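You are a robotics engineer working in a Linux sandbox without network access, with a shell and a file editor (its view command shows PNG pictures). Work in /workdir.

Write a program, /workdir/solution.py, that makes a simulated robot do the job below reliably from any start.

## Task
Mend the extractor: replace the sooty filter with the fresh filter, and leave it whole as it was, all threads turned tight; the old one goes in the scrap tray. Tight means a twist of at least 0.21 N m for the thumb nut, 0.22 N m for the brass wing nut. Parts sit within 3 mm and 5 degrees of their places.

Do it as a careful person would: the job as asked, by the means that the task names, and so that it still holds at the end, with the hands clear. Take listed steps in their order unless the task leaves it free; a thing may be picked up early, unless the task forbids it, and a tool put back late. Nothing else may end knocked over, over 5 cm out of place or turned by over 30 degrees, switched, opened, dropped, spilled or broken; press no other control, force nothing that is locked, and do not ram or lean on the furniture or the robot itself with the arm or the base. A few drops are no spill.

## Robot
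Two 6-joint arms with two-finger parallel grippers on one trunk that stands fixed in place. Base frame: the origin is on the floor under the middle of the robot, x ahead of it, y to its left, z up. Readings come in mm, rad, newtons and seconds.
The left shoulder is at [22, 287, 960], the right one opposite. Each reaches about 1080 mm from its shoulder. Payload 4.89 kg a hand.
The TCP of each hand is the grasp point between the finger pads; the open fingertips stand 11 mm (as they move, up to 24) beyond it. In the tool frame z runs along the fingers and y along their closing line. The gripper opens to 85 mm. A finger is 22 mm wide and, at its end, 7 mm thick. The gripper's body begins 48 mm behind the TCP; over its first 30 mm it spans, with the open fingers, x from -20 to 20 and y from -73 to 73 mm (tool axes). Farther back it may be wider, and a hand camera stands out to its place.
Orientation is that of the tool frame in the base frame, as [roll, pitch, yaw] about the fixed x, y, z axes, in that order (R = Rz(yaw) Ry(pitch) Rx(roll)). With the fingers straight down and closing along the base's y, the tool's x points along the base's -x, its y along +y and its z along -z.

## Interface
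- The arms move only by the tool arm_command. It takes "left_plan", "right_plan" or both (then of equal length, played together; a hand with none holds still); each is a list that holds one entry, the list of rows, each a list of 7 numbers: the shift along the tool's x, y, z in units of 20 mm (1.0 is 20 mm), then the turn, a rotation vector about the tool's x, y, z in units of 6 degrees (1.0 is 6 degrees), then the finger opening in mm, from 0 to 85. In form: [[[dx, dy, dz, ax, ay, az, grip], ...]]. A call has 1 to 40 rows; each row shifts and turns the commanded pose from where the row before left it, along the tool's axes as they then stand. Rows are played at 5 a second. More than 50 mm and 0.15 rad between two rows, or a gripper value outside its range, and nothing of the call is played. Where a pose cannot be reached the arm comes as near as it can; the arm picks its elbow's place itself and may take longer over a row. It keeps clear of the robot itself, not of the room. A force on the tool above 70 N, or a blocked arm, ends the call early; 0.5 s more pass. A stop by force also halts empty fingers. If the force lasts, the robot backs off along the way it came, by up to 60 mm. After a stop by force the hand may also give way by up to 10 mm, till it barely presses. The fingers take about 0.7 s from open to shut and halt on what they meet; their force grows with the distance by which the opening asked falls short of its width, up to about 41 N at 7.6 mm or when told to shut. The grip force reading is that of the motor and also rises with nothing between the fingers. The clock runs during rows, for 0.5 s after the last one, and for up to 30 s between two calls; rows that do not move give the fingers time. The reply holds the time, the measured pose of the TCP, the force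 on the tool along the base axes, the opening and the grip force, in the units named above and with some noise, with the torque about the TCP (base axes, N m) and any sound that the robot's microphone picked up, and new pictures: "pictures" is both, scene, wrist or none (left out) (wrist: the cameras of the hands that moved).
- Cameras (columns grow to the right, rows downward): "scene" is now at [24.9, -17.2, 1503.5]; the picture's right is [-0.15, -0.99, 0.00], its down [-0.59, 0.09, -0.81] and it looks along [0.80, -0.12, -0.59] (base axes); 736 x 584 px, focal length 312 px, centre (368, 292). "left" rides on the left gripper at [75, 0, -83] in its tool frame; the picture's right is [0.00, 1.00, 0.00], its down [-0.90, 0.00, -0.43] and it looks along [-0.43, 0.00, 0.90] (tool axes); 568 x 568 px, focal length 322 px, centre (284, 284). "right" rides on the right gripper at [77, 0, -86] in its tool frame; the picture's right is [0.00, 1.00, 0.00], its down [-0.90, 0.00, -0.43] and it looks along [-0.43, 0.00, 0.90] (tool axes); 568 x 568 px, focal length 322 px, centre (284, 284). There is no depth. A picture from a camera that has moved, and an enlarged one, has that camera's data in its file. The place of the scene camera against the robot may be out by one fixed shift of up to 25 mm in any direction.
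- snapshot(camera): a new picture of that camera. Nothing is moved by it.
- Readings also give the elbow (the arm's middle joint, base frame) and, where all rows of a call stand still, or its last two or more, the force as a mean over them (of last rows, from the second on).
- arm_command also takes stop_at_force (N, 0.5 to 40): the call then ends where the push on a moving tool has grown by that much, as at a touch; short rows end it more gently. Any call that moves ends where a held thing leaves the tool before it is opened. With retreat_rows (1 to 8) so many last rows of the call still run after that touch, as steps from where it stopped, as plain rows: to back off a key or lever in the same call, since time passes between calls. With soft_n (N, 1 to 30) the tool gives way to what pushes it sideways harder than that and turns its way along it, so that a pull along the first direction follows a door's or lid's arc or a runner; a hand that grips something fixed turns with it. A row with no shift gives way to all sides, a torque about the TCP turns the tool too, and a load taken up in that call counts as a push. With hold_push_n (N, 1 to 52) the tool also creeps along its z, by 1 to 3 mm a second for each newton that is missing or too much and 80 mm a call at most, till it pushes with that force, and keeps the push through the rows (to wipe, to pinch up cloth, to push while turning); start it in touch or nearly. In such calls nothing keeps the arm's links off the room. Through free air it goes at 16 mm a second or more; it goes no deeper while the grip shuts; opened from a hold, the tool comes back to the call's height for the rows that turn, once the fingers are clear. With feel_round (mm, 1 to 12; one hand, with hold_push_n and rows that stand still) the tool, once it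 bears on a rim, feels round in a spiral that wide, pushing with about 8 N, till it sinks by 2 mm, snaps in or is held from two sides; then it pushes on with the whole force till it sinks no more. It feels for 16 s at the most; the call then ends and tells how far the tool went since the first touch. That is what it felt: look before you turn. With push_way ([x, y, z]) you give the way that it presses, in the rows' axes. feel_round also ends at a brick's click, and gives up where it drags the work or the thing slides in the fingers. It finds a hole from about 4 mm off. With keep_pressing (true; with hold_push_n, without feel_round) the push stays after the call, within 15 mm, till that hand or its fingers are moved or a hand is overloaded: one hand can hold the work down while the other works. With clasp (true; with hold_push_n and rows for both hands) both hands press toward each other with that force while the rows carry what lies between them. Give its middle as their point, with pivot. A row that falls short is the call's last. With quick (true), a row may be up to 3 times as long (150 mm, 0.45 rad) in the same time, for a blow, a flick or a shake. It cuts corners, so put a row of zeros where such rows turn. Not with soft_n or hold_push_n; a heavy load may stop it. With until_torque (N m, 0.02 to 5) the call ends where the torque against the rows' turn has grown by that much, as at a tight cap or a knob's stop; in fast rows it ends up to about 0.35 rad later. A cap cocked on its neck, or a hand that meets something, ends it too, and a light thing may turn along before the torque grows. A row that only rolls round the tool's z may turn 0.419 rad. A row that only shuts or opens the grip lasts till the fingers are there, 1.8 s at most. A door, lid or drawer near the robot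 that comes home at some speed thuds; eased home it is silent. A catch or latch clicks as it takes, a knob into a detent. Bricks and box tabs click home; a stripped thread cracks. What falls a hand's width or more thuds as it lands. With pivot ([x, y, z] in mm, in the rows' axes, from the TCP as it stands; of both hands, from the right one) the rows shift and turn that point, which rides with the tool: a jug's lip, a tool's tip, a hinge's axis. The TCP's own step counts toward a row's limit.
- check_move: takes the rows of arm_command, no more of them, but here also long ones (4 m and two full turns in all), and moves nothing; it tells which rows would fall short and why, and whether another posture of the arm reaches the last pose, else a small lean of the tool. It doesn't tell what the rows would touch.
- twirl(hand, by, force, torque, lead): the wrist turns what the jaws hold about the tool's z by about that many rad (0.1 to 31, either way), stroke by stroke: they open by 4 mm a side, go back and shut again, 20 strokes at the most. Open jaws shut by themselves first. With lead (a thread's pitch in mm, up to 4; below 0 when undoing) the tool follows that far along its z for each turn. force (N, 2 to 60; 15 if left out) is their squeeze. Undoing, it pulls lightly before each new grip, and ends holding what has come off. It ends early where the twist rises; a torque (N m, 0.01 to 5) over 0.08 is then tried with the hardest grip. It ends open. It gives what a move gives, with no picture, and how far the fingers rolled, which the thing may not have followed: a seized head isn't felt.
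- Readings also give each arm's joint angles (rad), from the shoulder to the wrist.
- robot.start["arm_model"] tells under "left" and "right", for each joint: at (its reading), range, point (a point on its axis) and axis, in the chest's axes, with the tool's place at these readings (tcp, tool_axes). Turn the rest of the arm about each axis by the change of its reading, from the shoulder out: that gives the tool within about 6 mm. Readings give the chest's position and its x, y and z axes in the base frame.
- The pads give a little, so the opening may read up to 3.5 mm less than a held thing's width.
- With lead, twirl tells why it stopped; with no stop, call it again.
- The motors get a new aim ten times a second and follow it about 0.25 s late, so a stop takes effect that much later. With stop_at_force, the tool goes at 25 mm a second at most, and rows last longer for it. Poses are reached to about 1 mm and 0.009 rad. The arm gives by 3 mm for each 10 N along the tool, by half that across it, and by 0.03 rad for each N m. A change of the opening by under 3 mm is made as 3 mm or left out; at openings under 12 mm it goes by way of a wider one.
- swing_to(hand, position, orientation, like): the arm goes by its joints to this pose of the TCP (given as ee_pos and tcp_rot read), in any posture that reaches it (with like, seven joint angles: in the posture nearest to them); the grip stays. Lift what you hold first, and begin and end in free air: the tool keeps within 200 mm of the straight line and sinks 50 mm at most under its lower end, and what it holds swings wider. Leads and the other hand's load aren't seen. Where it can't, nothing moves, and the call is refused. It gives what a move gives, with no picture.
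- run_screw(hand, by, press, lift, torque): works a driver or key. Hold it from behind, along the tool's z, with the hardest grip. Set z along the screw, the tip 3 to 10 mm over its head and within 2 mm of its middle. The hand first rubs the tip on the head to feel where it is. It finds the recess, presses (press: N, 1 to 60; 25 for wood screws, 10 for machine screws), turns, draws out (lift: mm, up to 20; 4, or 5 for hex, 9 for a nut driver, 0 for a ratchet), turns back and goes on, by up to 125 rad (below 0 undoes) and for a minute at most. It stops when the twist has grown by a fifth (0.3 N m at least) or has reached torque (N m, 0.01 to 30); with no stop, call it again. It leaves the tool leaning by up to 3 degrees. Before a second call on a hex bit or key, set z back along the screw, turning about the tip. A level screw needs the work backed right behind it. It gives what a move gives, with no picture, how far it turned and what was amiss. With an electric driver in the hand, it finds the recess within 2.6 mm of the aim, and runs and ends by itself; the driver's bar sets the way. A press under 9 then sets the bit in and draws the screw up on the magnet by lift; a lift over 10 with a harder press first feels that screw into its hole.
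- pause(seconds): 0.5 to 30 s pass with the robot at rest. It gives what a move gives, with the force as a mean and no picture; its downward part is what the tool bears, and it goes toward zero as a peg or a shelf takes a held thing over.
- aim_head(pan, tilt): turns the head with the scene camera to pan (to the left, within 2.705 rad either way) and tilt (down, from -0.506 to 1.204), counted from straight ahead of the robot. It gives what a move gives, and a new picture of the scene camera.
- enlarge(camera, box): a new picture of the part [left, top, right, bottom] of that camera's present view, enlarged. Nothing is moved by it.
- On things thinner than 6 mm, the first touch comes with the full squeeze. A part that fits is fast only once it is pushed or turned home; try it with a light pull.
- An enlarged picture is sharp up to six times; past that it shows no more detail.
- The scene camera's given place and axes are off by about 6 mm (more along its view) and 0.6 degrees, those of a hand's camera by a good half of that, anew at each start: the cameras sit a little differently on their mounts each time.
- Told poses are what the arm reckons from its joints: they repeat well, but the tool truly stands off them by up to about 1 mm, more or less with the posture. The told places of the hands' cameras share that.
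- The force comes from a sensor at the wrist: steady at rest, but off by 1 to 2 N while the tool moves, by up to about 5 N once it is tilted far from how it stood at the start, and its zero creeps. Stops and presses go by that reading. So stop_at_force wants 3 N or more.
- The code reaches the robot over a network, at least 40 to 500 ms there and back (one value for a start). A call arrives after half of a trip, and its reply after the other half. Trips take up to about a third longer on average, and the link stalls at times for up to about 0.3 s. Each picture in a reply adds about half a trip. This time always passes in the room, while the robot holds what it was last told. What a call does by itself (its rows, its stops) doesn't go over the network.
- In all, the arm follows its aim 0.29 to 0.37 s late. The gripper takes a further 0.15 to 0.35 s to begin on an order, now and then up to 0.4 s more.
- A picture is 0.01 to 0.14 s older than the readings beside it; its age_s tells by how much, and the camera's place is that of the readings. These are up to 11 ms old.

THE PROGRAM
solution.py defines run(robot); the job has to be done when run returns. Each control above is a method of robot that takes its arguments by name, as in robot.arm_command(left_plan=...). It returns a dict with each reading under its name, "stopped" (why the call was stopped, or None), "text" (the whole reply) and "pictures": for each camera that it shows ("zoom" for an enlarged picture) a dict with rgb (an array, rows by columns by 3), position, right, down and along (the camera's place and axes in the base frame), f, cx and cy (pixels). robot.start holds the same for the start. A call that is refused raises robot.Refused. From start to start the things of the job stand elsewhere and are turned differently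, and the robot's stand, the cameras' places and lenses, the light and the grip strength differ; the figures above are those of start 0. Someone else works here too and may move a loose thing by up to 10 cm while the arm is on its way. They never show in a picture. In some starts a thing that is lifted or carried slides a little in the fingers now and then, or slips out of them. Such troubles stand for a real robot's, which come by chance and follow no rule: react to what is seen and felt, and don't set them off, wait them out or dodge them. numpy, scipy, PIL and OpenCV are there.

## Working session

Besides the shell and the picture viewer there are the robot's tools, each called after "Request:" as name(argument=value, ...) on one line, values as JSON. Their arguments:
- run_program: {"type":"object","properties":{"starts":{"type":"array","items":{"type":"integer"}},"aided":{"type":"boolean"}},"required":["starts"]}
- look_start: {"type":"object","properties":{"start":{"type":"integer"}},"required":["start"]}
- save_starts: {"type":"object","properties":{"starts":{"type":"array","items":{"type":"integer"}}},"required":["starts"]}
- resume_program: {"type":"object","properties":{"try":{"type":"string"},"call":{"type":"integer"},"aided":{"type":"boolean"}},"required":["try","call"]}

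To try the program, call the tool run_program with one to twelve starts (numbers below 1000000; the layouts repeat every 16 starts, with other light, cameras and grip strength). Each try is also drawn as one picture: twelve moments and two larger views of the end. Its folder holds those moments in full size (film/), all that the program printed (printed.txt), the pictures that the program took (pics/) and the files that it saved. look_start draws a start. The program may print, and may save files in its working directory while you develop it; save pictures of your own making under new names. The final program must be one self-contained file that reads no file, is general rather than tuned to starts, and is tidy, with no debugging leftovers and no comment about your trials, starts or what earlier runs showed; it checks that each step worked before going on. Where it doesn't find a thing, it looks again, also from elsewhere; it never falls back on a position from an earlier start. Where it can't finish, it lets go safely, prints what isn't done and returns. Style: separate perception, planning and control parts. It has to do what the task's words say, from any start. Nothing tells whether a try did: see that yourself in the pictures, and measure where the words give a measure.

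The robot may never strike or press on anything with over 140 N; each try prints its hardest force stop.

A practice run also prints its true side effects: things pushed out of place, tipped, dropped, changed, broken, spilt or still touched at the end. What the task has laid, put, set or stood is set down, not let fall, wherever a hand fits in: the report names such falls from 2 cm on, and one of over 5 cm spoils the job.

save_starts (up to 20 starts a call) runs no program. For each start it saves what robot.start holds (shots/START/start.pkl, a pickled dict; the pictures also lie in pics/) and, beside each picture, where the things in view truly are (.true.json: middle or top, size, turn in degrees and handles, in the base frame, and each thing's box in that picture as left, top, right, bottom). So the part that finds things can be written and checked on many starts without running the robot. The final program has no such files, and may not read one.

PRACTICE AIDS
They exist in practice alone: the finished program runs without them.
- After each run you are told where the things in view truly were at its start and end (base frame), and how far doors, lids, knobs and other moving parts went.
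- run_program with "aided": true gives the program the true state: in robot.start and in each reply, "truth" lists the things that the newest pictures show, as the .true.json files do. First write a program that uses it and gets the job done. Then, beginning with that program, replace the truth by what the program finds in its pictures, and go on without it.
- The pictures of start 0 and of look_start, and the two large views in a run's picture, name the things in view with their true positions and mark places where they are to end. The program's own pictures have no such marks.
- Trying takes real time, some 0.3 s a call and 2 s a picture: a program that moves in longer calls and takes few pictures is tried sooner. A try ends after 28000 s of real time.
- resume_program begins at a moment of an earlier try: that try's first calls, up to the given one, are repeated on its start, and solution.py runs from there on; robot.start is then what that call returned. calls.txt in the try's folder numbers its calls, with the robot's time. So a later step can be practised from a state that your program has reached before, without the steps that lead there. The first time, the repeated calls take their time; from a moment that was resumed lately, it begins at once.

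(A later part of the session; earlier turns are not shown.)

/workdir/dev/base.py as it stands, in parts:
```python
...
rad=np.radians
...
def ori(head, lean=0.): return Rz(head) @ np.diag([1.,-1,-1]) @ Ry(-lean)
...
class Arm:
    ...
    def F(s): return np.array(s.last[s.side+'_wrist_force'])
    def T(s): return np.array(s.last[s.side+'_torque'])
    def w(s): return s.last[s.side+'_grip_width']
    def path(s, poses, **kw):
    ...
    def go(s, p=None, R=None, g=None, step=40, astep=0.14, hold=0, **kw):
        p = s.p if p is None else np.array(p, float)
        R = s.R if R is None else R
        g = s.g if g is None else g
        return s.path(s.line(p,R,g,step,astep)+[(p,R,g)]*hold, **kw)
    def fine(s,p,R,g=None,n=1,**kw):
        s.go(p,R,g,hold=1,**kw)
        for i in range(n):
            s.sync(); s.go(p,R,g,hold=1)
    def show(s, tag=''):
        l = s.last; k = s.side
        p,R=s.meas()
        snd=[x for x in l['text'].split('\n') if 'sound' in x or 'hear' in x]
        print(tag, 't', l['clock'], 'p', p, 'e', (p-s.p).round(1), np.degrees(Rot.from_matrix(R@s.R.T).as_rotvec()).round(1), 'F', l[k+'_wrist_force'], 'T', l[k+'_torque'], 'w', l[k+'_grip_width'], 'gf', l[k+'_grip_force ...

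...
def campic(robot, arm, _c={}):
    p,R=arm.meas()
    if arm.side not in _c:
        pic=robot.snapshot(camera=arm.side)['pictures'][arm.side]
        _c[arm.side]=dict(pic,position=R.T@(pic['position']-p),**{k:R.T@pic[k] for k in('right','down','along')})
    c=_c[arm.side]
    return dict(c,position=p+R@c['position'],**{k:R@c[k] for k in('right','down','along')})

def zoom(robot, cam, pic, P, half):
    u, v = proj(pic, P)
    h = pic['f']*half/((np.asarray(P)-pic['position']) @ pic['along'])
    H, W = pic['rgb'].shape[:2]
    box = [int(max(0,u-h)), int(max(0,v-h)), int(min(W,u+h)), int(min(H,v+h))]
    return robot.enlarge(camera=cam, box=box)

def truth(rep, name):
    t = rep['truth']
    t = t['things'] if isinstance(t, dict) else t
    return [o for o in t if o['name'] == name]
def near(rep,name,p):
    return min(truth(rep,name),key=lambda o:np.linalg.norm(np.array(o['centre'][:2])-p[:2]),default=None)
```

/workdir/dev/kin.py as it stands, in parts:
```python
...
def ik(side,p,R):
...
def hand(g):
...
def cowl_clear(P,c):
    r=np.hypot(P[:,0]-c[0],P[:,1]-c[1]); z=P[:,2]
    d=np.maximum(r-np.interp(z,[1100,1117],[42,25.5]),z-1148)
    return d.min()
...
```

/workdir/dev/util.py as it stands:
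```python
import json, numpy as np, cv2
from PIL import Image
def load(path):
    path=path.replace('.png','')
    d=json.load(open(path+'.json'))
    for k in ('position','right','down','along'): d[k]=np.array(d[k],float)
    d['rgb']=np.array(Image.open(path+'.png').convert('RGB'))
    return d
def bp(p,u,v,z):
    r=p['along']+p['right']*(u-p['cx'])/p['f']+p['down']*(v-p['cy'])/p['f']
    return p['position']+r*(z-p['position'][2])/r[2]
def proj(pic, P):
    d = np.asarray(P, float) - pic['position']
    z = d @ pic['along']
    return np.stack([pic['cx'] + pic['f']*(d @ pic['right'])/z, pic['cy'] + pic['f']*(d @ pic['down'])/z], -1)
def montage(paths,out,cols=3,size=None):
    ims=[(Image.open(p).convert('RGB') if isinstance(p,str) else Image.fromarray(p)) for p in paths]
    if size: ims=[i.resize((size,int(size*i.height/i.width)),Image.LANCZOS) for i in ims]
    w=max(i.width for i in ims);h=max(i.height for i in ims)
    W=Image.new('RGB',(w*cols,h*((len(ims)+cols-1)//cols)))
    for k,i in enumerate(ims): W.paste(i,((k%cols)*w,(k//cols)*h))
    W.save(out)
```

Request:
resume_program(try="009_start2", call=151, aided=true)

```text
start 2: the program ran to its end; ended at 573 s after 73 calls; force stops 0; side effects: fume wing0 is still touched; picture: runs/010_start2/film.png
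truly, at the start (base frame, mm): fresh filter middle [526.0, -155.0, 942.0], turned 43.0 degrees; intake cowl middle [627.0, 33.0, 1062.0], turned -45.0 degrees; brass wing nut middle [569.0, 92.0, 990.0], turned -45.0 degrees; brass wing nut middle [686.0, -26.0, 990.0], turned -45.0 degrees; fume scrap top [475.0, 185.0, 904.0], turned -45.0 degrees; scrap tray middle [475.0, 185.0, 915.0], turned -45.0 degrees; leaflet middle [715.0, 326.0, 1020.0], turned -45.0 degrees; extractor housing middle [627.0, 33.0, 995.0], turned -45.0 degrees
truly, at the end (base frame, mm): fresh filter middle [526.0, -155.0, 942.0], turned 43.0 degrees; intake cowl middle [627.0, 33.0, 1062.0], turned -45.0 degrees; brass wing nut middle [568.0, 92.0, 990.0], turned -55.0 degrees; brass wing nut middle [686.0, -25.0, 990.0], turned -45.0 degrees; fume scrap top [475.0, 185.0, 904.0], turned -45.0 degrees; extractor housing middle [627.0, 33.0, 995.0], turned -45.0 degrees; scrap tray middle [475.0, 185.0, 915.0], turned -45.0 degrees; leaflet middle [715.0, 326.0, 1020.0], turned -45.0 degrees; left workbench drawer middle [648.0, -89.0, 778.0], slid to 0.0 (shut 0.0, open 415.0); ear defenders middle [898.0, 120.0, 941.0], turned 45.0 degrees
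truly, parts that move: left workbench drawer slides from 0 (shut) to 415 (open) mm: 0 at the start, 0 to 0 on the way, 0 at the end
(4.0, [980.0, 1001.0]) [] []
0 38 0.09 [-0.9  0.6 -0.2] 16.7 0.1  [] []
0 32 0.09 [-0.3 -0.2 -0.1] 16.7 0.0 (-8.0, [980.0, 1001.0]) [] []
0 26 0.04 [-0.1 -0.2 -0.5] 16.7 0.0  [] []
0 20 0.03 [-0.2 -1.  -0.5] 16.4 -0.0 (-9.0, [980.0, 1001.0]) [] []
0 14 0.14 [-0.4  0.3  0.2] 15.5 0.1  [] []
0 8 0.19 [-0.3 -0.1  0. ] 15.5 0.4 (-15.0, [980.0, 1001.0]) [] []
0 2 0.25 [ 1.3 -1.5 -0.4] 15.5 0.3  [] []
0 -4 0.27 [-1.3 -0.5  0.7] 16.1 0.4 (-25.0, [980.0, 1001.0]) [] []
0 -10 0.41 [-0.3 -1.4 -0.2] 16.1 0.7  [] []
0 -16 0.44 [ 0.  -0.8  0.1] 16.1 0.9 (-35.0, [980.0, 1001.0]) [] []
0 -22 0.61 [-1.4 -1.3  0.5] 16.4 0.8  [] []
0 -28 0.71 [-2.4 -1.3 -0.5] 16.4 1.3 (-46.0, [980.0, 1001.0]) [] []
0 -34 0.82 [-0.1 -2.8 -0.2] 16.7 1.6  [] []
0 -40 0.92 [ 1.  -2.9 -0.3] 17.1 1.4 (-56.0, [980.0, 1001.0]) [] []
1 44 -0.3 [ 1.4 -0.5 -0.1] 31.6 -0.5 (-56.0, [980.0, 1001.0]) [] []
1 38 -0.48 [-0.7  1.8 -0.3] 29.1 -0.9  [] []
1 32 -0.25 [-3.2  1.3  0.7] 16.1 -0.8 (-37.0, [980.0, 1001.0]) [] []
1 26 0.3 [-2.7  0.   1. ] 16.1 0.3  [] []
1 20 0.3 [-1.2 -2.1 -0.2] 16.4 0.4 (-37.0, [980.0, 1001.0]) [] []
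1 14 0.22 [ 0.2 -0.5 -0.4] 16.7 0.3  [] []
1 8 0.15 [-0.2 -0.7 -0.7] 16.7 0.4 (-37.0, [980.0, 1001.0]) [] []
1 2 0.11 [-0.2 -0.4 -0.6] 16.7 0.1  [] []
1 -4 0.08 [-0.4 -0.5 -0.1] 16.4 -0.0 (-37.0, [980.0, 1001.0]) [] []
1 -10 -0.12 [-0.3 -1.1 -0.3] 16.1 -0.2  [] []
1 -16 0.25 [ 1.3 -2.2 -0.4] 15.5 0.5 (-37.0, [980.0, 1001.0]) [] []
1 -22 0.64 [ 2.2 -3.2 -0.5] 16.4 0.8  [] []
1 -28 0.69 [-2.6 -0.7  0.4] 16.4 1.3 (-46.0, [980.0, 1001.0]) [] []
1 -34 0.86 [ 0.6 -3.3 -0.1] 16.7 1.2  [] []
1 -40 0.92 [-0.5 -1.4  0.2] 16.7 1.6 (-56.0, [980.0, 1001.0]) [] []
2 44 -0.26 [ 1.5 -0.9 -0.6] 31.6 -0.5 (-56.0, [980.0, 1001.0]) [] []
2 38 -0.43 [ 1.   0.5 -0.6] 29.1 -0.7  [] []
2 32 -0.6 [-4.5  6.4  0.9] 19.2 -1.0 (-45.0, [980.0, 1001.0]) [] []
2 26 -0.41 [-2.1  2.9  0.8] 16.4 -0.9  [] []
2 20 0.21 [-4.1  1.8  0.5] 16.1 0.3 (-45.0, [980.0, 1001.0]) [] []
2 14 0.25 [-1.7  1.5 -0.2] 16.4 0.6  [] []
2 8 0.19 [ 0.1  0.6 -0.5] 16.7 0.2 (-45.0, [980.0, 1001.0]) [] []
2 2 0.14 [-0.3 -0.5 -0.5] 16.7 0.1  [] []
2 -4 0.08 [-0.4 -0.1 -0.3] 16.7 0.2 (-45.0, [980.0, 1001.0]) [] []
2 -10 0.03 [ 0.7 -0.9 -0.7] 16.7 -0.1  [] []
2 -16 -0.03 [ 0.2  0.4 -0.1] 16.4 -0.1 (-45.0, [980.0, 1001.0]) [] []
2 -22 0.05 [ 0.7 -0.4 -0.1] 15.5 0.1  [] []
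2 -28 0.66 [-1.3 -1.5  0.4] 16.7 1.4 (-45.0, [980.0, 1001.0]) [] []
2 -34 0.89 [-0.4 -3.5  0.3] 17.1 1.4  [] []
2 -40 1.04 [-0.2 -3.2  0. ] 17.7 1.7 (-55.0, [980.0, 1001.0]) [] []
```

```bash
cd /workdir; pip list 2>/dev/null | head -30; cat > dev/e7.py <<'EOF'
def run(robot):
    L, R = Arm(robot,'left'), Arm(robot,'right')
    R.go([350,-300,1300], ori(np.pi), g=85)
    n = np.array([568.7,91.7,992]); c=np.array([627.4,33,0]); a=np.array([1,-1,0])/2**.5; b=np.array([1,1,0])/2**.5
    Q=ori(rad(225),rad(50))
    p=n-b*55+[0,0,-10]
    L.go(p+[0,0,150],Q); L.go(p,Q,step=10,stop_at_force=6); L.show()
    zoom(robot,'left',campic(robot,L),n,25)
    L.go(g=0,hold=5); 
    L.go(p-b*30+[0,0,100],ori(rad(225),rad(20)))
    zoom(robot,'left',campic(robot,L),L.p+L.R[:,2]*10,35)
    Q=ori(rad(225),rad(20))
    p=c-b*100+[0,0,970]
    L.go(p,Q); L.go(p+b*25,step=2,stop_at_force=4); L.show('touch')
    for i in range(9):
        L.go(L.p+b*1.5,hold=1); L.show()
    r=robot.snapshot(camera='scene'); print(truth(r,'intake cowl'))
    L.go(L.p-b*30)
EOF
cat dev/base.py dev/e7.py > solution.py
```

```text
(no output)
```

Request:
run_program(starts=[2], aided=true)

```text
start 2: the program ran to its end; ended at 31 s after 21 calls; force stops 0; side effects: none; picture: runs/011_start2/film.png
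truly, at the start (base frame, mm): fresh filter middle [526.0, -155.0, 942.0], turned 43.0 degrees; intake cowl middle [627.0, 33.0, 1062.0], turned -45.0 degrees; brass wing nut middle [569.0, 92.0, 990.0], turned -45.0 degrees; brass wing nut middle [686.0, -26.0, 990.0], turned -45.0 degrees; fume scrap top [475.0, 185.0, 904.0], turned -45.0 degrees; scrap tray middle [475.0, 185.0, 915.0], turned -45.0 degrees; leaflet middle [715.0, 326.0, 1020.0], turned -45.0 degrees; extractor housing middle [627.0, 33.0, 995.0], turned -45.0 degrees
truly, at the end (base frame, mm): fresh filter middle [526.0, -155.0, 942.0], turned 43.0 degrees; intake cowl middle [631.0, 37.0, 1062.0], turned -45.0 degrees; brass wing nut middle [573.0, 95.0, 990.0], turned -45.0 degrees; fume scrap top [475.0, 185.0, 904.0], turned -45.0 degrees; extractor housing middle [631.0, 37.0, 995.0], turned -45.0 degrees; left workbench drawer middle [648.0, -89.0, 778.0], slid to 0.0 (shut 0.0, open 415.0); scrap tray middle [475.0, 185.0, 915.0], turned -45.0 degrees; leaflet middle [715.0, 326.0, 1020.0], turned -45.0 degrees; green plug middle [812.0, -321.0, 907.0], turned 45.0 degrees; yellow plug middle [847.0, -286.0, 907.0], turned 45.0 degrees; red plug middle [784.0, -364.0, 907.0], turned 45.0 degrees; blue plug middle [741.0, -392.0, 907.0], turned 45.0 degrees
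truly, parts that move: left workbench drawer slides from 0 (shut) to 415 (open) mm: 0 at the start, 0 to 0 on the way, 0 at the end
STOP stopped in row 16 (left hand): the force on the tool changed by as much as was asked; the commanded pose now lies on the row's line, as far along as the tool got
 t 10.9 p [530.4  52.9 990.8] e [0. 0. 0.] [0. 0. 0.] F [-2.1, 0.6, 2.6] T [-0.06, -0.16, -0.1] w 85.2 gf 0.3
STOP stopped in row 3 (left hand): the held thing left the tool; the commanded pose is now the measured one
STOP stopped in row 11 (left hand): the force on the tool changed by as much as was asked; the commanded pose now lies on the row's line, as far along as the tool got
touch t 19.9 p [568.4 -25.7 969.9] e [0. 0. 0.] [0. 0. 0.] F [-0.9, -0.8, 0.2] T [0.02, -0.06, 0.0] w 0.0 gf 30.8
 t 21.0 p [568.5 -25.7 969.9] e [-1. -1. -0.] [-0.  0.  0.] F [-2.4, -3.4, 0.2] T [0.0, -0.04, -0.01] w 0.0 gf 27.6
 t 22.1 p [568.6 -25.6 970. ] e [-1.9 -2.   0.1] [-0.2  0.2 -0.1] F [-4.4, -6.1, 0.2] T [-0.04, 0.03, -0.02] w 0.0 gf 28.2
 t 23.2 p [568.7 -25.6 970.1] e [-2.9 -3.   0.2] [-0.4  0.4 -0.2] F [-9.6, -9.3, 0.0] T [-0.09, 0.07, 0.01] w 0.0 gf 27.7
 t 24.4 p [568.7 -25.6 970.1] e [-3.9 -4.1  0.2] [-0.3  0.5 -0. ] F [-12.1, -9.5, 0.2] T [-0.1, 0.14, 0.06] w 0.0 gf 28.1
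 t 25.5 p [568.8 -25.5 970.2] e [-4.9 -5.   0.3] [-0.5  0.6 -0.1] F [-14.4, -12.2, 0.2] T [-0.19, 0.15, 0.03] w 0.0 gf 27.8
 t 26.6 p [568.8 -25.4 970.2] e [-5.9 -6.   0.3] [-0.6  0.8 -0.2] F [-16.2, -15.2, -0.1] T [-0.2, 0.21, 0.03] w 0.0 gf 27.8
 t 27.7 p [570.2 -23.6 970.8] e [-5.6 -5.2  0.9] [-0.5  0.7 -0.1] F [-15.3, -13.4, 0.6] T [-0.16, 0.16, -0.01] w 0.0 gf 28.4
 t 28.8 p [570.3 -23.5 970.9] e [-6.5 -6.2  1. ] [-0.6  0.8 -0.1] F [-19.3, -14.7, 1.7] T [-0.24, 0.23, 0.03] w 0.0 gf 27.9
 t 29.9 p [572.5 -21.8 970.6] e [-5.4 -5.5  0.6] [-0.6  0.6 -0.2] F [-15.7, -14.1, 1.0] T [-0.16, 0.15, 0.0] w 0.0 gf 27.7
[{'name': 'intake cowl', 'centre': [631.0, 37.0, 1062.0], 'size': [196.0, 106.0, 172.0], 'yaw': -45.0, 'tilt': 0, 'foot_top_z': [976.0, 1148.0]}]
```

```bash
cd /workdir; python3 -c "
import sys,glob; sys.path.insert(0,'dev')
from util import *
z=sorted(glob.glob('runs/011_start2/pics/*zoom.png'))
montage(z,'pics/a.png',2)
"
```

```text
(no output)
```

View /workdir/pics/a.png

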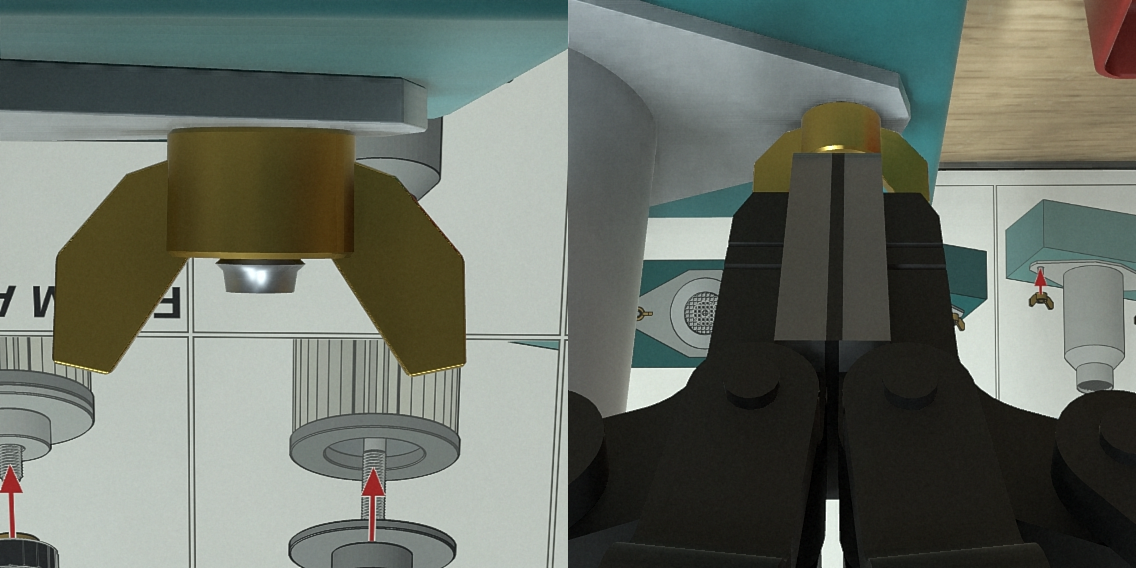

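```bash
cd /workdir; cat > dev/feas.py <<'EOF'
import sys; sys.path.insert(0,'dev')
from kin import *
H=np.vstack([hand(17)[0],hand(46)[0]])
def pose(n,az,lean,zlow):
    """az: direction in which the body leans; lean<0: camera on the upper side"""
    t=abs(lean); R=ori(az if lean>0 else az+np.pi,lean)
    s0=min(11*np.cos(t),3/np.tan(t))
    corner=np.array([n[0]+s0*np.cos(az),n[1]+s0*np.sin(az),zlow])
    return corner-R@[11*np.sign(lean),0,24.4],R
def wrist_low(side,p,R):
    s=1 if side=='left' else -1
    base=np.array([60,420.*s,960]); z=R[:,2]; w=p-242*z-base
    th=np.arctan2(w[1],w[0])+np.arcsin(134*s/np.hypot(w[0],w[1]))
    n=np.array([-np.sin(th),np.cos(th),0]); u=np.cross(z,n); u/=np.linalg.norm(u)
    return (w-100*u)[2]+960-60
degs=np.arange(-130,131,2)
clear={}
for lean in [-70,-65,-60,-55,-50,-45,-40,-30,12,14,16,20,25,30]:
    cl=[]
    for d in degs:
        p,R=pose([83,0],np.radians(d),np.radians(lean),983)
        P=H@R.T+p
        cl.append(cowl_clear(P,[0,0]))
    clear[lean]=np.array(cl)
    ok=degs[clear[lean]>3]
    print(lean, 'at0',cl[65].__round__(1),'ok',ok.min(),ok.max(),'low',np.sort(P[:,2])[[0,200]].round())
for x,y in [(698,-38),(698,33),(627,33),(769,33),(769,104),(663,-2),(627,-38),(733,68)]:
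  for nm,out,side in [('B',-45,'right')]:
    n=np.array([x,y])+83*np.array([np.cos(np.radians(out)),np.sin(np.radians(out))])
    s=''
    for lean in clear:
        ok=[];lows=[]
        for d,c in zip(degs,clear[lean]):
            good=c>3
            p,R=pose(n,np.radians(d+out),np.radians(lean),983+10)
            lows.append(wrist_low(side,p,R)-10)
            if good:
                q=ik(side,p,R); good=q is not None and q[3]>0.2 and abs(q[6])<3.0
            ok.append(good)
        best=run=0;e=0
        for i,o in enumerate(ok):
            run=run+1 if o else 0
            if run>best: best,e=run,i
        if best and (best<40 or lean>0 or lean==-30): s+=f' {lean}:{best*2-2}[{degs[e-best+1]},{min(lows[e-best+1:e+1]):.0f}]'
    print(x,y,s)
EOF
python3 dev/feas.py
```

```text
-70 at0 35.0 ok -90 90 low [978. 987.]
-65 at0 33.6 ok -86 86 low [983. 994.]
-60 at0 32.2 ok -84 84 low [983. 998.]
-55 at0 31.0 ok -82 82 low [ 983. 1001.]
-50 at0 29.9 ok -78 78 low [ 983. 1002.]
-45 at0 28.9 ok -76 76 low [ 983. 1003.]
-40 at0 28.2 ok -72 72 low [ 983. 1003.]
-30 at0 22.7 ok -66 66 low [ 983. 1003.]
12 at0 9.8 ok -54 54 low [ 983. 1002.]
14 at0 13.6 ok -56 56 low [ 983. 1002.]
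16 at0 17.3 ok -58 58 low [ 983. 1002.]
20 at0 23.1 ok -60 60 low [ 983. 1003.]
25 at0 28.0 ok -62 62 low [ 983. 1002.]
30 at0 27.7 ok -66 66 low [ 983. 1003.]
698 -38  -65:76[-86,964] -50:76[-78,1046] -40:76[-72,1095] -30:82[-66,1134] 12:104[-54,1179] 14:106[-56,1175] 16:108[-58,1171] 20:108[-60,1163] 25:88[-62,1150] 30:82[-66,1134]
698 33  -65:76[-86,960] -60:76[-84,987] -55:74[-82,1013] -50:72[-78,1040] -45:72[-76,1065] -40:72[-72,1089] -30:72[-66,1129] 12:108[-54,1177] 14:98[-56,1173] 16:90[-58,1169] 20:80[-60,1160] 25:74[-62,1146] 30:72[-66,1129]
627 33  -30:106[-66,1128] 12:108[-54,1176] 14:112[-56,1172] 16:114[-58,1168] 20:116[-60,1159] 25:118[-62,1146] 30:106[-66,1128]
769 33  -70:66[-90,933] -65:62[-86,961] -60:62[-84,987] -55:60[-82,1014] -50:56[-78,1041] -45:56[-76,1065] -40:52[-72,1090] -30:46[-66,1130] 12:36[-54,1177] 14:38[-56,1174] 16:40[-58,1169] 20:40[-60,1160] 25:42[-62,1147] 30:46[-66,1130]
769 104  -70:64[-90,932] -65:60[-86,959] -60:60[-84,985] -55:58[-82,1011] -50:54[-78,1037] -45:50[-76,1061] -40:46[-72,1086] -30:38[-66,1126] 12:8[-54,1176] 14:14[-56,1172] 16:20[-58,1167] 20:26[-60,1158] 25:32[-62,1144] 30:38[-66,1126]
663 -2  -30:94[-66,1131] 12:108[-54,1177] 14:110[-56,1174] 16:110[-58,1170] 20:112[-60,1161] 25:104[-62,1148] 30:94[-66,1131]
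627 -38  -30:132[-66,1133] 12:106[-54,1178] 14:108[-56,1175] 16:110[-58,1171] 20:110[-60,1162] 25:112[-62,1150] 30:116[-66,1133]
733 68  -70:70[-90,933] -65:68[-86,959] -60:68[-84,986] -55:66[-82,1012] -50:62[-78,1039] -45:62[-76,1063] -40:58[-72,1087] -30:54[-66,1128] 12:52[-54,1176] 14:52[-56,1172] 16:52[-58,1168] 20:52[-60,1159] 25:52[-62,1145] 30:54[-66,1128]
```

```bash
cd /workdir; cat > dev/e8.py <<'EOF'
def run(robot):
    L, R = Arm(robot,'left'), Arm(robot,'right')
    c=np.array(truth(robot.start,'intake cowl')[0]['centre'])
    n=np.array([c[0]+58.5,c[1]-58.7,0]); out=-45; t=rad(55)
    lo,W=-82,58
    def pose(x,dz=0):
        az=rad(out+lo+x); Q=ori(az+np.pi,-t); s0=min(11*np.cos(t),3/np.tan(t))
        return np.array([n[0]+s0*np.cos(az),n[1]+s0*np.sin(az),983+dz])-Q@[-11,0,24.4],Q
    def arc(a,b,g,dz=0,dz2=None,st=8):
        dz2=dz if dz2 is None else dz2
        k=max(1,int(np.ceil(abs(b-a)/st)))
        return [(*pose(a+(b-a)*i/k,dz+(dz2-dz)*i/k),g) for i in range(1,k+1)]
    def look():
        r=zoom(robot,'right',campic(robot,R),n+[0,0,996],30); o=near(r,'brass wing nut',n); return (o['yaw']-(out+lo+90))%180,o['centre'][2]-990.5,o['tilt']
    p,Q=pose(W/2)
    R.go([500,-250,1200],ori(rad(130),rad(-20)),g=46)
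    R.go(p-Q[:,2]*60+[0,0,60],Q); R.show(); print(R.last['right_joint angles'])
    R.fine(p-Q[:,2]*30,Q)
    R.go(p,Q,step=4,stop_at_force=5,hold=2,pictures='scene'); R.show('at')
    zoom(robot,'scene',R.last['pictures']['scene'],n+[0,0,1050],200)
    cur=W/2; dz=0; tot=0
    beta,h,_=look()
    for i in range(40):
        b=(beta+18)%180-18
        if b<=15: x=0
        elif b<=35: x=b-15
        elif b<=112: x=0
        else: x=b-112
        dz=max(0,tot/360*1.5-1)
        R.path(arc(cur,x,46,dz)+[(*pose(x,dz),0)]); w0=R.w(); F0=R.F();T0=R.T()[2]
        R.path(arc(x,W,0,dz,dz+2)); cur=W; w1=R.w(); F1=R.F();T1=R.T()[2]
        if F1[2]>-2:
            R.go(R.p+[0,0,3],hold=1); R.show('pull')
            if R.F()[2]>-2: break
        R.path([(*pose(W,dz),46)])
        b2,h,tilt=look(); tot+=(b2-beta+30)%180-30
        print(i,'t',R.last['clock'],'beta %.0f x %.0f alpha %.0f -> %.0f'%(b,x,b-x,(b2-W+18)%180-18),'w',w0,w1,F0,T0,F1,T1,'h',h,tilt,'turns %.2f'%(tot/360))
        beta=b2
    R.go(R.p+[0,0,25],step=5,hold=2); R.show('up'); print(look())
EOF
cat dev/base.py dev/e8.py > solution.py
```

```text
(no output)
```

Request:
run_program(starts=[7,3], aided=true)

```text
start 7: the program ran to its end; ended at 303 s after 181 calls; force stops 0; side effects: fume wing1 is still touched; picture: runs/012_start7/film.png
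truly, at the start (base frame, mm): fresh filter middle [742.0, -46.0, 942.0], turned -119.0 degrees; intake cowl middle [769.0, 104.0, 1062.0], turned -45.0 degrees; brass wing nut middle [710.0, 162.0, 990.0], turned -45.0 degrees; brass wing nut middle [827.0, 45.0, 990.0], turned -45.0 degrees; fume scrap top [617.0, 256.0, 904.0], turned -45.0 degrees
truly, at the end (base frame, mm): fresh filter middle [742.0, -46.0, 942.0], turned -119.0 degrees; intake cowl middle [770.0, 100.0, 1062.0], turned -46.0 degrees; brass wing nut middle [712.0, 160.0, 990.0], turned -46.0 degrees; brass wing nut middle [829.0, 42.0, 1026.0], turned 9.0 degrees; fume scrap top [617.0, 256.0, 904.0], turned -45.0 degrees; extractor housing middle [770.0, 100.0, 995.0], turned -46.0 degrees; left workbench drawer middle [789.0, -18.0, 778.0], slid to 0.0 (shut 0.0, open 415.0); ear defenders middle [1039.0, 191.0, 941.0], turned 45.0 degrees; yellow plug middle [988.0, -215.0, 907.0], turned 45.0 degrees; scrap tray middle [617.0, 256.0, 915.0], turned -45.0 degrees; green plug middle [953.0, -251.0, 907.0], turned 45.0 degrees; red plug middle [925.0, -293.0, 907.0], turned 45.0 degrees; leaflet middle [856.0, 396.0, 1020.0], turned -45.0 degrees; blue plug middle [882.0, -321.0, 907.0], turned 45.0 degrees
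truly, parts that move: left workbench drawer slides from 0 (shut) to 415 (open) mm: 0 at the start, 0 to 0 on the way, 0 at the end
 t 221.2 beta 127 x 15 alpha 112 -> 110 w 16.0 16.0 [ 4.1 -1.7 -1.5] -0.03 [-2.2 -4.4 -0.9] -0.09 h 5.5 0 turns 4.49
pull t 228.6 p [ 831.8   29.3 1013.4] e [-1.3 -1.3 -3.4] [-0.3  0.4  0.3] F [-5.1, -6.1, -6.9] T [-0.03, 0.07, 0.01] w 36.0 gf 32.9
27 t 230.1 beta -12 x 0 alpha -12 -> -12 w 36.0 36.0 [ 5.3 -3.2 -0.7] -0.06 [-1.  -4.4 -1.3] -0.1 h 5.5 0 turns 4.65
pull t 236.9 p [ 831.7   29.7 1013.5] e [-1.4 -0.9 -3.5] [0.  0.2 0. ] F [-6.8, -6.6, -5.8] T [-0.04, -0.11, -0.06] w 16.0 gf 32.6
28 t 238.3 beta 46 x 0 alpha 46 -> 70 w 16.0 16.0 [ 7.6 -1.1 -1. ] -0.09 [-5.3 -6.1 -0.4] -0.01 h 6.5 0 turns 4.88
pull t 244.4 p [ 831.6   29.9 1013.5] e [-1.5 -0.7 -3.8] [-0.   0.5  0.3] F [-6.8, -3.8, -8.1] T [0.01, 0.0, -0.07] w 16.0 gf 33.2
29 t 245.8 beta 128 x 16 alpha 112 -> 110 w 16.0 16.0 [ 3.6 -1.2 -1.8] 0.0 [-5.1 -3.6 -1.8] -0.07 h 6.5 0 turns 4.99
pull t 252.7 p [ 832.2   29.2 1013.5] e [-0.9 -1.4 -4. ] [-0.3  0.2  0. ] F [-3.4, -4.3, -6.5] T [-0.05, 0.05, -0.07] w 36.0 gf 33.2
30 t 254.1 beta -12 x 0 alpha -12 -> -12 w 36.0 36.0 [ 4.1 -2.8 -2.5] -0.09 [-2.6 -4.9 -1. ] -0.09 h 6.5 0 turns 5.15
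pull t 261.5 p [ 832.1   28.8 1014.2] e [-1.  -1.8 -3.6] [-0.2  0.2 -0.2] F [-4.9, -7.6, -7.4] T [0.1, -0.11, -0.1] w 16.0 gf 32.7
31 t 262.9 beta 46 x 0 alpha 46 -> 69 w 16.0 16.0 [ 5.1 -3.8 -2.5] -0.08 [-5.7 -6.2 -0.9] -0.11 h 6.5 0 turns 5.38
pull t 269.1 p [ 832.    29.4 1014.6] e [-1.1 -1.2 -3.5] [-0.3  0.5  0.1] F [-2.6, -4.6, -7.7] T [0.04, 0.02, -0.06] w 16.0 gf 33.1
32 t 270.5 beta 127 x 15 alpha 112 -> 110 w 16.0 16.0 [ 5.3 -1.7 -1.7] -0.04 [-1.4 -4.6 -1.4] -0.12 h 6.5 0 turns 5.49
pull t 277.7 p [ 831.9   29.1 1014.5] e [-1.2 -1.5 -3.7] [-0.3  0.4 -0.1] F [-6.1, -6.1, -6.4] T [0.05, 0.08, -0.08] w 36.0 gf 32.7
33 t 279.1 beta -12 x 0 alpha -12 -> -12 w 36.0 36.0 [ 4.5 -4.7 -2.7] -0.1 [-4.4 -5.6 -1.2] -0.11 h 7.5 0 turns 5.65
pull t 286.1 p [ 832.1   28.8 1015.4] e [-1.  -1.8 -3.1] [-0.2  0.2 -0.1] F [-5.8, -7.1, -5.2] T [-0.03, 0.04, 0.02] w 16.0 gf 32.7
34 t 287.5 beta 46 x 0 alpha 46 -> 69 w 16.0 16.0 [ 4.8 -4.9 -1.5] -0.06 [-3.1 -4.6 -0.6] -0.09 h 7.5 0 turns 5.88
35 t 294.2 beta 127 x 15 alpha 112 -> 110 w 16.0 16.0 [ 5.6 -1.1 -2.3] -0.02 [-1.2 -4.4 -2.1] -0.09 h 7.5 0 turns 5.99
pull t 301.2 p [ 832.3   29.7 1018.5] e [-0.9 -0.9 -0.5] [-0.   0.1 -0.2] F [-1.6, -3.8, -1.8] T [0.17, 0.0, -0.09] w 36.0 gf 32.8
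up t 303.2 p [ 832.6   30.4 1044.2] e [-0.5 -0.2  0.2] [ 0.2 -0.1 -0.4] F [-1.3, 0.0, -1.8] T [0.23, -0.02, -0.11] w 36.0 gf 32.8
(46.0, 35.5, 0)

start 3: the program ran to its end; ended at 329 s after 193 calls; force stops 0; side effects: fume wing1 is still touched; picture: runs/012_start3/film.png
truly, at the start (base frame, mm): fresh filter middle [813.0, -158.0, 942.0], turned -70.0 degrees; intake cowl middle [769.0, 33.0, 1062.0], turned -45.0 degrees; brass wing nut middle [710.0, 92.0, 990.0], turned -45.0 degrees; brass wing nut middle [827.0, -26.0, 990.0], turned -45.0 degrees; fume scrap top [617.0, 185.0, 904.0], turned -45.0 degrees; scrap tray middle [617.0, 185.0, 915.0], turned -45.0 degrees
truly, at the end (base frame, mm): fresh filter middle [813.0, -158.0, 942.0], turned -70.0 degrees; intake cowl middle [769.0, 30.0, 1062.0], turned -46.0 degrees; brass wing nut middle [711.0, 90.0, 990.0], turned -46.0 degrees; brass wing nut middle [828.0, -29.0, 1028.0], turned 8.0 degrees; fume scrap top [617.0, 185.0, 904.0], turned -45.0 degrees; extractor housing middle [769.0, 30.0, 995.0], turned -46.0 degrees; left workbench drawer middle [789.0, -89.0, 778.0], slid to 0.0 (shut 0.0, open 415.0); ear defenders middle [1039.0, 120.0, 941.0], turned 45.0 degrees; yellow plug middle [988.0, -286.0, 907.0], turned 45.0 degrees; scrap tray middle [617.0, 185.0, 915.0], turned -45.0 degrees; green plug middle [953.0, -321.0, 907.0], turned 45.0 degrees; red plug middle [925.0, -364.0, 907.0], turned 45.0 degrees; leaflet middle [856.0, 326.0, 1020.0], turned -45.0 degrees; blue plug middle [882.0, -392.0, 907.0], turned 45.0 degrees
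truly, parts that move: left workbench drawer slides from 0 (shut) to 415 (open) mm: 0 at the start, 0 to 0 on the way, 0 at the end
831.2  -40.9 1012.2] e [-1.9 -0.5 -4.6] [-0.4  0.4  0.1] F [-5.5, -4.4, -4.2] T [-0.5, -0.11, -0.1] w 36.0 gf 43.5
27 t 250.8 beta -12 x 0 alpha -12 -> -12 w 36.0 36.0 [-0.2  2.3  3.6] -0.55 [-5.4 -3.4  1.4] -0.18 h 5.5 0 turns 4.65
pull t 257.9 p [ 831.8  -40.9 1013. ] e [-1.3 -0.5 -4. ] [-0.4 -0.   0.1] F [-7.9, -4.8, -4.6] T [-0.42, -0.41, -0.06] w 16.0 gf 44.2
28 t 259.5 beta 46 x 0 alpha 46 -> 70 w 16.0 16.0 [-0.4  2.1  4.5] -0.59 [-7.4 -4.8  2.3] -0.19 h 6.5 0 turns 4.88
pull t 265.8 p [ 831.9  -41.  1012.8] e [-1.2 -0.6 -4.5] [-0.4  0.5  0.1] F [-4.8, -3.4, -3.7] T [-0.63, -0.11, -0.13] w 16.0 gf 43.7
29 t 267.4 beta 128 x 16 alpha 112 -> 110 w 16.0 16.0 [-0.5  2.5  4.6] -0.39 [-3.9 -3.2  2.7] -0.2 h 6.5 0 turns 4.99
pull t 275.0 p [ 831.7  -41.4 1013.4] e [-1.5 -1.  -4.1] [-0.3  0.4  0.3] F [-8.6, -5.1, -5.1] T [-0.5, -0.28, -0.12] w 36.0 gf 42.7
30 t 276.6 beta -12 x 0 alpha -12 -> -12 w 36.0 36.0 [0.1 2.1 5.3] -0.52 [-6.2 -4.1  2.2] -0.17 h 6.5 0 turns 5.15
pull t 283.8 p [ 831.9  -41.6 1013.4] e [-1.2 -1.3 -4.4] [-0.3  0.  -0.3] F [-5.5, -4.3, -5.5] T [-0.52, -0.37, -0.16] w 16.0 gf 43.6
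31 t 285.4 beta 46 x 0 alpha 46 -> 70 w 16.0 16.0 [-2.5  1.3  4.2] -0.59 [-5.4 -4.8  1. ] -0.15 h 6.5 0 turns 5.38
pull t 291.7 p [ 831.5  -40.5 1013.3] e [-1.6 -0.1 -4.8] [-0.4  0.4  0. ] F [-5.7, -1.6, -6.3] T [-0.48, -0.2, -0.19] w 16.0 gf 44.0
32 t 293.3 beta 128 x 16 alpha 112 -> 110 w 16.0 16.0 [1.  2.2 3.8] -0.36 [-6.1 -3.1  0. ] -0.2 h 6.5 0 turns 5.49
pull t 300.4 p [ 831.6  -41.2 1014.3] e [-1.5 -0.8 -3.9] [-0.4  0.4  0.1] F [-6.9, -4.2, -3.4] T [-0.6, -0.15, -0.14] w 36.0 gf 43.5
33 t 302.0 beta -12 x 0 alpha -12 -> -12 w 36.0 36.0 [0.5 2.7 4.5] -0.65 [-5.2 -3.6  2.9] -0.16 h 7.5 0 turns 5.65
pull t 309.3 p [ 831.8  -41.1 1014.5] e [-1.3 -0.7 -4. ] [-0.4  0.2  0.1] F [-8.1, -4.1, -4.8] T [-0.4, -0.39, -0.05] w 16.0 gf 43.8
34 t 310.9 beta 46 x 0 alpha 46 -> 70 w 16.0 16.0 [0.4 2.6 3.7] -0.59 [-6.5 -3.6  1.8] -0.1 h 7.5 0 turns 5.88
pull t 317.2 p [ 831.6  -40.8 1014. ] e [-1.5 -0.4 -4.9] [-0.6  0.5  0.2] F [-5.0, -4.3, -5.5] T [-0.56, -0.04, -0.07] w 16.0 gf 43.9
35 t 318.8 beta 128 x 16 alpha 112 -> 110 w 16.0 16.0 [0.6 1.5 4. ] -0.34 [-3.  -3.8 -0.7] -0.12 h 7.5 0 turns 5.99
pull t 326.5 p [ 832.2  -40.5 1018.3] e [-0.9 -0.1 -0.7] [-0.2  0.1 -0.2] F [-3.7, -0.3, 1.3] T [-0.31, -0.14, -0.19] w 36.0 gf 43.9
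up t 328.6 p [ 832.7  -40.6 1043.9] e [-0.4 -0.2 -0.1] [-0.2 -0.  -0.2] F [-1.6, 0.2, 2.7] T [-0.36, -0.23, -0.19] w 36.0 gf 43.9
(45.0, 37.5, 1)
```

```bash
cd /workdir; head -18 runs/012_start7/printed.txt
```

```text
 t 5.3 p [ 818.2  -19.3 1100. ] e [-0.2 -0.3 -0.4] [-0.2 -0.   0.1] F [-0.2, 1.0, -1.9] T [0.19, -0.01, -0.06] w 46.5 gf 0.1
[0.096, 0.684, 0.0, 1.096, 2.098, 0.653, 1.962]
at t 10.4 p [ 825.2   29.6 1006.3] e [-0.1 -0.   0.3] [ 0.2  0.1 -0. ] F [-0.1, 0.7, -1.6] T [0.18, 0.0, -0.01] w 46.5 gf 0.0
0 t 17.1 beta -8 x 0 alpha -8 -> -8 w 36.0 36.0 [ 0.1  0.4 -2.3] 0.03 [-1.9 -4.1 -2.9] -0.08 h 0.5 0 turns 0.16
pull t 23.9 p [ 831.8   30.1 1007.1] e [-1.3 -0.5 -3.9] [ 0.1  0.2 -0. ] F [-5.0, -2.5, -8.2] T [0.04, -0.08, -0.08] w 16.0 gf 32.5
1 t 25.4 beta 50 x 0 alpha 50 -> 71 w 16.0 16.0 [-0.5 -0.5 -2.1] -0.08 [-5.1 -3.2 -1.7] -0.06 h 0.5 0 turns 0.38
2 t 31.8 beta 129 x 17 alpha 112 -> 110 w 16.0 16.0 [-0.3  2.  -1.3] -0.01 [-6.  -2.1 -3.5] -0.14 h 0.5 0 turns 0.49
pull t 39.4 p [ 831.1   30.4 1007.1] e [-2.1 -0.2 -3.9] [-0.2  0.2  0.2] F [-8.3, -3.3, -6.4] T [0.03, 0.07, -0.02] w 36.0 gf 32.5
3 t 40.8 beta -12 x 0 alpha -12 -> -12 w 36.0 36.0 [ 0.   1.  -2.8] -0.07 [-7.6 -3.  -1.3] -0.09 h 0.5 0 turns 0.65
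pull t 47.6 p [ 831.3   30.  1008. ] e [-1.8 -0.6 -3. ] [-0.2  0.2  0.4] F [-9.1, -3.9, -6.5] T [0.07, -0.11, 0.0] w 16.0 gf 32.9
4 t 49.0 beta 46 x 0 alpha 46 -> 70 w 16.0 16.0 [-0.7 -1.9 -1.9] -0.12 [-8.2 -3.  -0.8] -0.02 h 1.5 0 turns 0.88
5 t 55.5 beta 128 x 16 alpha 112 -> 110 w 16.0 16.0 [-2.   1.1 -2.9] 0.0 [-6.7 -1.6 -2.7] -0.08 h 1.5 0 turns 0.99
pull t 62.3 p [ 831.2   30.8 1007.8] e [-2.   0.2 -3.8] [-0.1  0.4  0.2] F [-8.3, -3.7, -6.8] T [0.01, 0.08, 0.0] w 36.0 gf 32.4
6 t 63.7 beta -12 x 0 alpha -12 -> -12 w 36.0 36.0 [ 0.7  0.9 -2.5] -0.1 [-8.4 -2.8 -0.9] -0.02 h 1.5 0 turns 1.15
7 t 71.8 beta 46 x 0 alpha 46 -> 70 w 16.0 16.0 [ 2.  -1.8 -1.9] -0.07 [-10.3  -6.5  -2.3] 0.01 h 1.5 0 turns 1.38
8 t 78.9 beta 128 x 16 alpha 112 -> 111 w 16.0 16.0 [ 0.7  1.2 -1.6] -0.03 [-5.3 -2.9 -3.6] -0.12 h 1.5 0 turns 1.49
pull t 86.3 p [ 830.7   30.4 1008.3] e [-2.4 -0.2 -3.9] [-0.2  0.3  0.1] F [-5.3, -4.1, -7.6] T [0.0, 0.08, -0.06] w 36.0 gf 32.7
9 t 87.7 beta -11 x 0 alpha -11 -> -11 w 36.0 36.0 [ 1.6 -0.8 -1.9] -0.13 [-7.5 -4.3 -1.2] -0.05 h 2.5 0 turns 1.65
```

```bash
cd /workdir; cat > dev/e9.py <<'EOF'
def run(robot):
    L, R = Arm(robot,'left'), Arm(robot,'right'); R.g=0
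    a=np.array([1,-1,0])/2**.5; b=np.array([1,1,0])/2**.5
    c=np.array([770.,100.3,0])
    # park B
    Q=ori(rad(110),rad(-55))
    R.go(R.p+[0,0,40]); R.go([640,-150,1080],Q); R.go([600,-120,950],Q); R.go([600,-120,905],step=3,stop_at_force=4); R.show('parked')
    R.go(g=50); zoom(robot,'right',campic(robot,R),R.p+R.R[:,2]*15,30); R.go(R.p+[0,0,150]); R.go([400,-350,1250],ori(np.pi))
    n=np.array([712.,160.,0]); out=rad(134); lean=rad(16)
    def pose(phi,dz=0):
        Q=ori(out+rad(phi),lean)
        return n+[0,0,993+dz]-Q[:,2]*16, Q
    def arc(a,b,g,dz=0,dz2=None,st=8):
        dz2=dz if dz2 is None else dz2
        k=int(np.ceil(abs(b-a)/st))
        return [(*pose(a+(b-a)*i/k,dz+(dz2-dz)*i/k),g) for i in range(1,k+1)]
    p,Q=pose(0); L.go(p-Q[:,2]*200,Q,g=46); L.go(p-Q[:,2]*30,Q)
    L.go(p,Q,step=4,stop_at_force=5); L.go(g=0); L.path(arc(0,50,0)); dz=0.2
    for i in range(24):
        L.path([(*pose(50,dz),46)]+arc(50,-40,46,dz,st=23)+[(*pose(-40,dz),46),(*pose(-40,dz),0)]+arc(-40,50,0,dz,dz+(2 if i==23 else 0.4),st=18),quick=True)
        dz+=0.375
        if i%6==5: L.show(i)
    L.go(L.p+[0,0,25],step=2,stop_at_force=8); L.show('up')
    L.go(L.p+[-30,0,30]); L.go([560,100,1050]); L.go([560,100,945]); L.go([560,100,915],step=3,stop_at_force=4); L.show('parked')
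    L.go(g=50); zoom(robot,'left',campic(robot,L),L.p+L.R[:,2]*15,30); L.go(L.p+[0,0,300],g=85)
    Q=ori(rad(160),rad(30)); p=c+[0,0,1137]-Q[:,2]*6
    L.go(p-Q[:,2]*70,Q,pictures='both'); print(L.last['truth'])
    L.go(p,Q,step=5,stop_at_force=5); L.show('neck'); L.go(g=0,hold=2,pictures='wrist'); L.show('gripped')
    L.go(L.p+[0,0,25],step=3,hold=3,pictures='wrist'); L.show('lifted'); L.go(L.p+[0,0,110],step=15,hold=3,pictures='both'); L.show('high'); print(L.last['truth'])
    zoom(robot,'scene',L.last['pictures']['scene'],c+[0,0,1060],120)
    L.go([450,40,L.p[2]]); L.go([450,40,1080]); L.go([450,40,1050],step=3,stop_at_force=5); L.show('cowl down'); L.go(g=85); L.go(L.p+[0,0,150])
    L.go([c[0],c[1],1160],ori(rad(160)),pictures='both'); L.show(); 
    zoom(robot,'left',L.last['pictures']['left'],c+[0,0,1080],45)
    zoom(robot,'scene',L.last['pictures']['scene'],c+[0,0,1030],90)
    print(L.last['truth'])
EOF
cat dev/base.py dev/e9.py > solution.py
```

```text
(no output)
```

Request:
resume_program(try="012_start7", call=181, aided=true)

```text
start 7: the program ran to its end; ended at 465 s after 61 calls; force stops 0; side effects: fume wing1 on the floor; picture: runs/013_start7/film.png
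truly, at the start (base frame, mm): fresh filter middle [742.0, -46.0, 942.0], turned -119.0 degrees; intake cowl middle [769.0, 104.0, 1062.0], turned -45.0 degrees; brass wing nut middle [710.0, 162.0, 990.0], turned -45.0 degrees; brass wing nut middle [827.0, 45.0, 990.0], turned -45.0 degrees; fume scrap top [617.0, 256.0, 904.0], turned -45.0 degrees
truly, at the end (base frame, mm): fresh filter middle [742.0, -46.0, 942.0], turned -119.0 degrees; filter lid middle [771.0, 100.0, 1069.0], turned -46.0 degrees; intake cowl middle [454.0, 39.0, 986.0], turned -46.0 degrees; thumb nut middle [770.0, 100.0, 1086.0], turned -46.0 degrees; brass wing nut middle [564.0, 101.0, 910.0], turned 7.0 degrees; sooty filter middle [771.0, 100.0, 1018.0], turned -46.0 degrees; fume scrap top [617.0, 256.0, 904.0], turned -45.0 degrees; extractor housing middle [770.0, 100.0, 995.0], turned -46.0 degrees; scrap tray middle [617.0, 256.0, 915.0], turned -45.0 degrees; leaflet middle [856.0, 396.0, 1020.0], turned -45.0 degrees; ear defenders middle [1039.0, 191.0, 941.0], turned 45.0 degrees; left workbench drawer middle [789.0, -18.0, 778.0], slid to 0.0 (shut 0.0, open 415.0)
truly, parts that move: left workbench drawer slides from 0 (shut) to 415 (open) mm: 0 at the start, 0 to 0 on the way, 0 at the end
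'tilt': 0, 'foot_top_z': [900.0, 1091.0]}, {'name': 'leaflet', 'centre': [856.0, 396.0, 1020.0], 'size': [330.0, 178.0, 239.0], 'yaw': -45.0, 'tilt': 0, 'foot_top_z': [900.0, 1139.0]}, {'name': 'scrap tray', 'centre': [617.0, 256.0, 915.0], 'size': [115.0, 135.0, 30.0], 'yaw': -45.0, 'tilt': 0, 'foot_top_z': [900.0, 930.0]}]
STOP stopped in row 7 (left hand): the force on the tool changed by as much as was asked; the commanded pose now lies on the row's line, as far along as the tool got
cowl down t 459.6 p [ 450.5   40.6 1067.1] e [0. 0. 0.] [0. 0. 0.] F [0.5, -2.0, -2.3] T [0.24, 0.05, 0.1] w 50.8 gf 32.9
 t 465.0 p [ 769.7   99.9 1159.6] e [-0.3 -0.4 -0.4] [-0.2  0.2  0. ] F [0.0, 1.6, 0.2] T [-0.24, -0.01, -0.01] w 85.2 gf 0.1
[{'name': 'fresh filter', 'centre': [742.0, -46.0, 942.0], 'size': [58.0, 58.0, 85.0], 'yaw': -119.0, 'tilt': 0, 'foot_top_z': [900.0, 985.0]}, {'name': 'filter lid', 'centre': [771.0, 100.0, 1069.0], 'size': [58.0, 58.0, 16.0], 'yaw': -46.0, 'tilt': 0, 'foot_top_z': [1061.0, 1077.0]}, {'name': 'intake cowl', 'centre': [454.0, 39.0, 986.0], 'size': [196.0, 106.0, 172.0], 'yaw': -46.0, 'tilt': 0, 'foot_top_z': [900.0, 1072.0]}, {'name': 'thumb nut', 'centre': [770.0, 100.0, 1086.0], 'size': [30.0, 30.0, 18.0], 'yaw': -46.0, 'tilt': 0, 'foot_top_z': [1077.0, 1095.0]}, {'name': 'brass wing nut', 'centre': [564.0, 101.0, 910.0], 'size': [36.0, 17.0, 21.0], 'yaw': 7.0, 'tilt': 0, 'foot_top_z': [900.0, 921.0]}, {'name': 'sooty filter', 'centre': [771.0, 100.0, 1018.0], 'size': [58.0, 58.0, 85.0], 'yaw': -46.0, 'tilt': 0, 'foot_top_z': [976.0, 1061.0]}, {'name': 'fume scrap', 'top': [617.0, 256.0, 904.0], 'size': [109.0, 129.0], 'yaw': -45.0}, {'name': 'extractor housing', 'centre': [770.0, 100.0, 995.0], 'size': [215.0, 130.0, 191.0], 'yaw': -46.0, 'tilt':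 0, 'foot_top_z': [900.0, 1091.0]}, {'name': 'scrap tray', 'centre': [617.0, 256.0, 915.0], 'size': [115.0, 135.0, 30.0], 'yaw': -45.0, 'tilt': 0, 'foot_top_z': [900.0, 930.0]}, {'name': 'leaflet', 'centre': [856.0, 396.0, 1020.0], 'size': [330.0, 178.0, 239.0], 'yaw': -45.0, 'tilt': 0, 'foot_top_z': [900.0, 1139.0]}, {'name': 'ear defenders', 'centre': [1039.0, 191.0, 941.0], 'size': [126.0, 191.0, 82.0], 'yaw': 45.0, 'tilt': 0, 'foot_top_z': [900.0, 982.0], 'handles': [[976.0, 254.0, 917.0]]}, {'name': 'left workbench drawer', 'centre': [789.0, -18.0, 778.0], 'handles': [[660.0, -147.0, 798.0]], 'moves': 'slides', 'axis': [-0.71, -0.71, 0.0], 'now': 0.0, 'shut_open': [0.0, 415.0]}]
```

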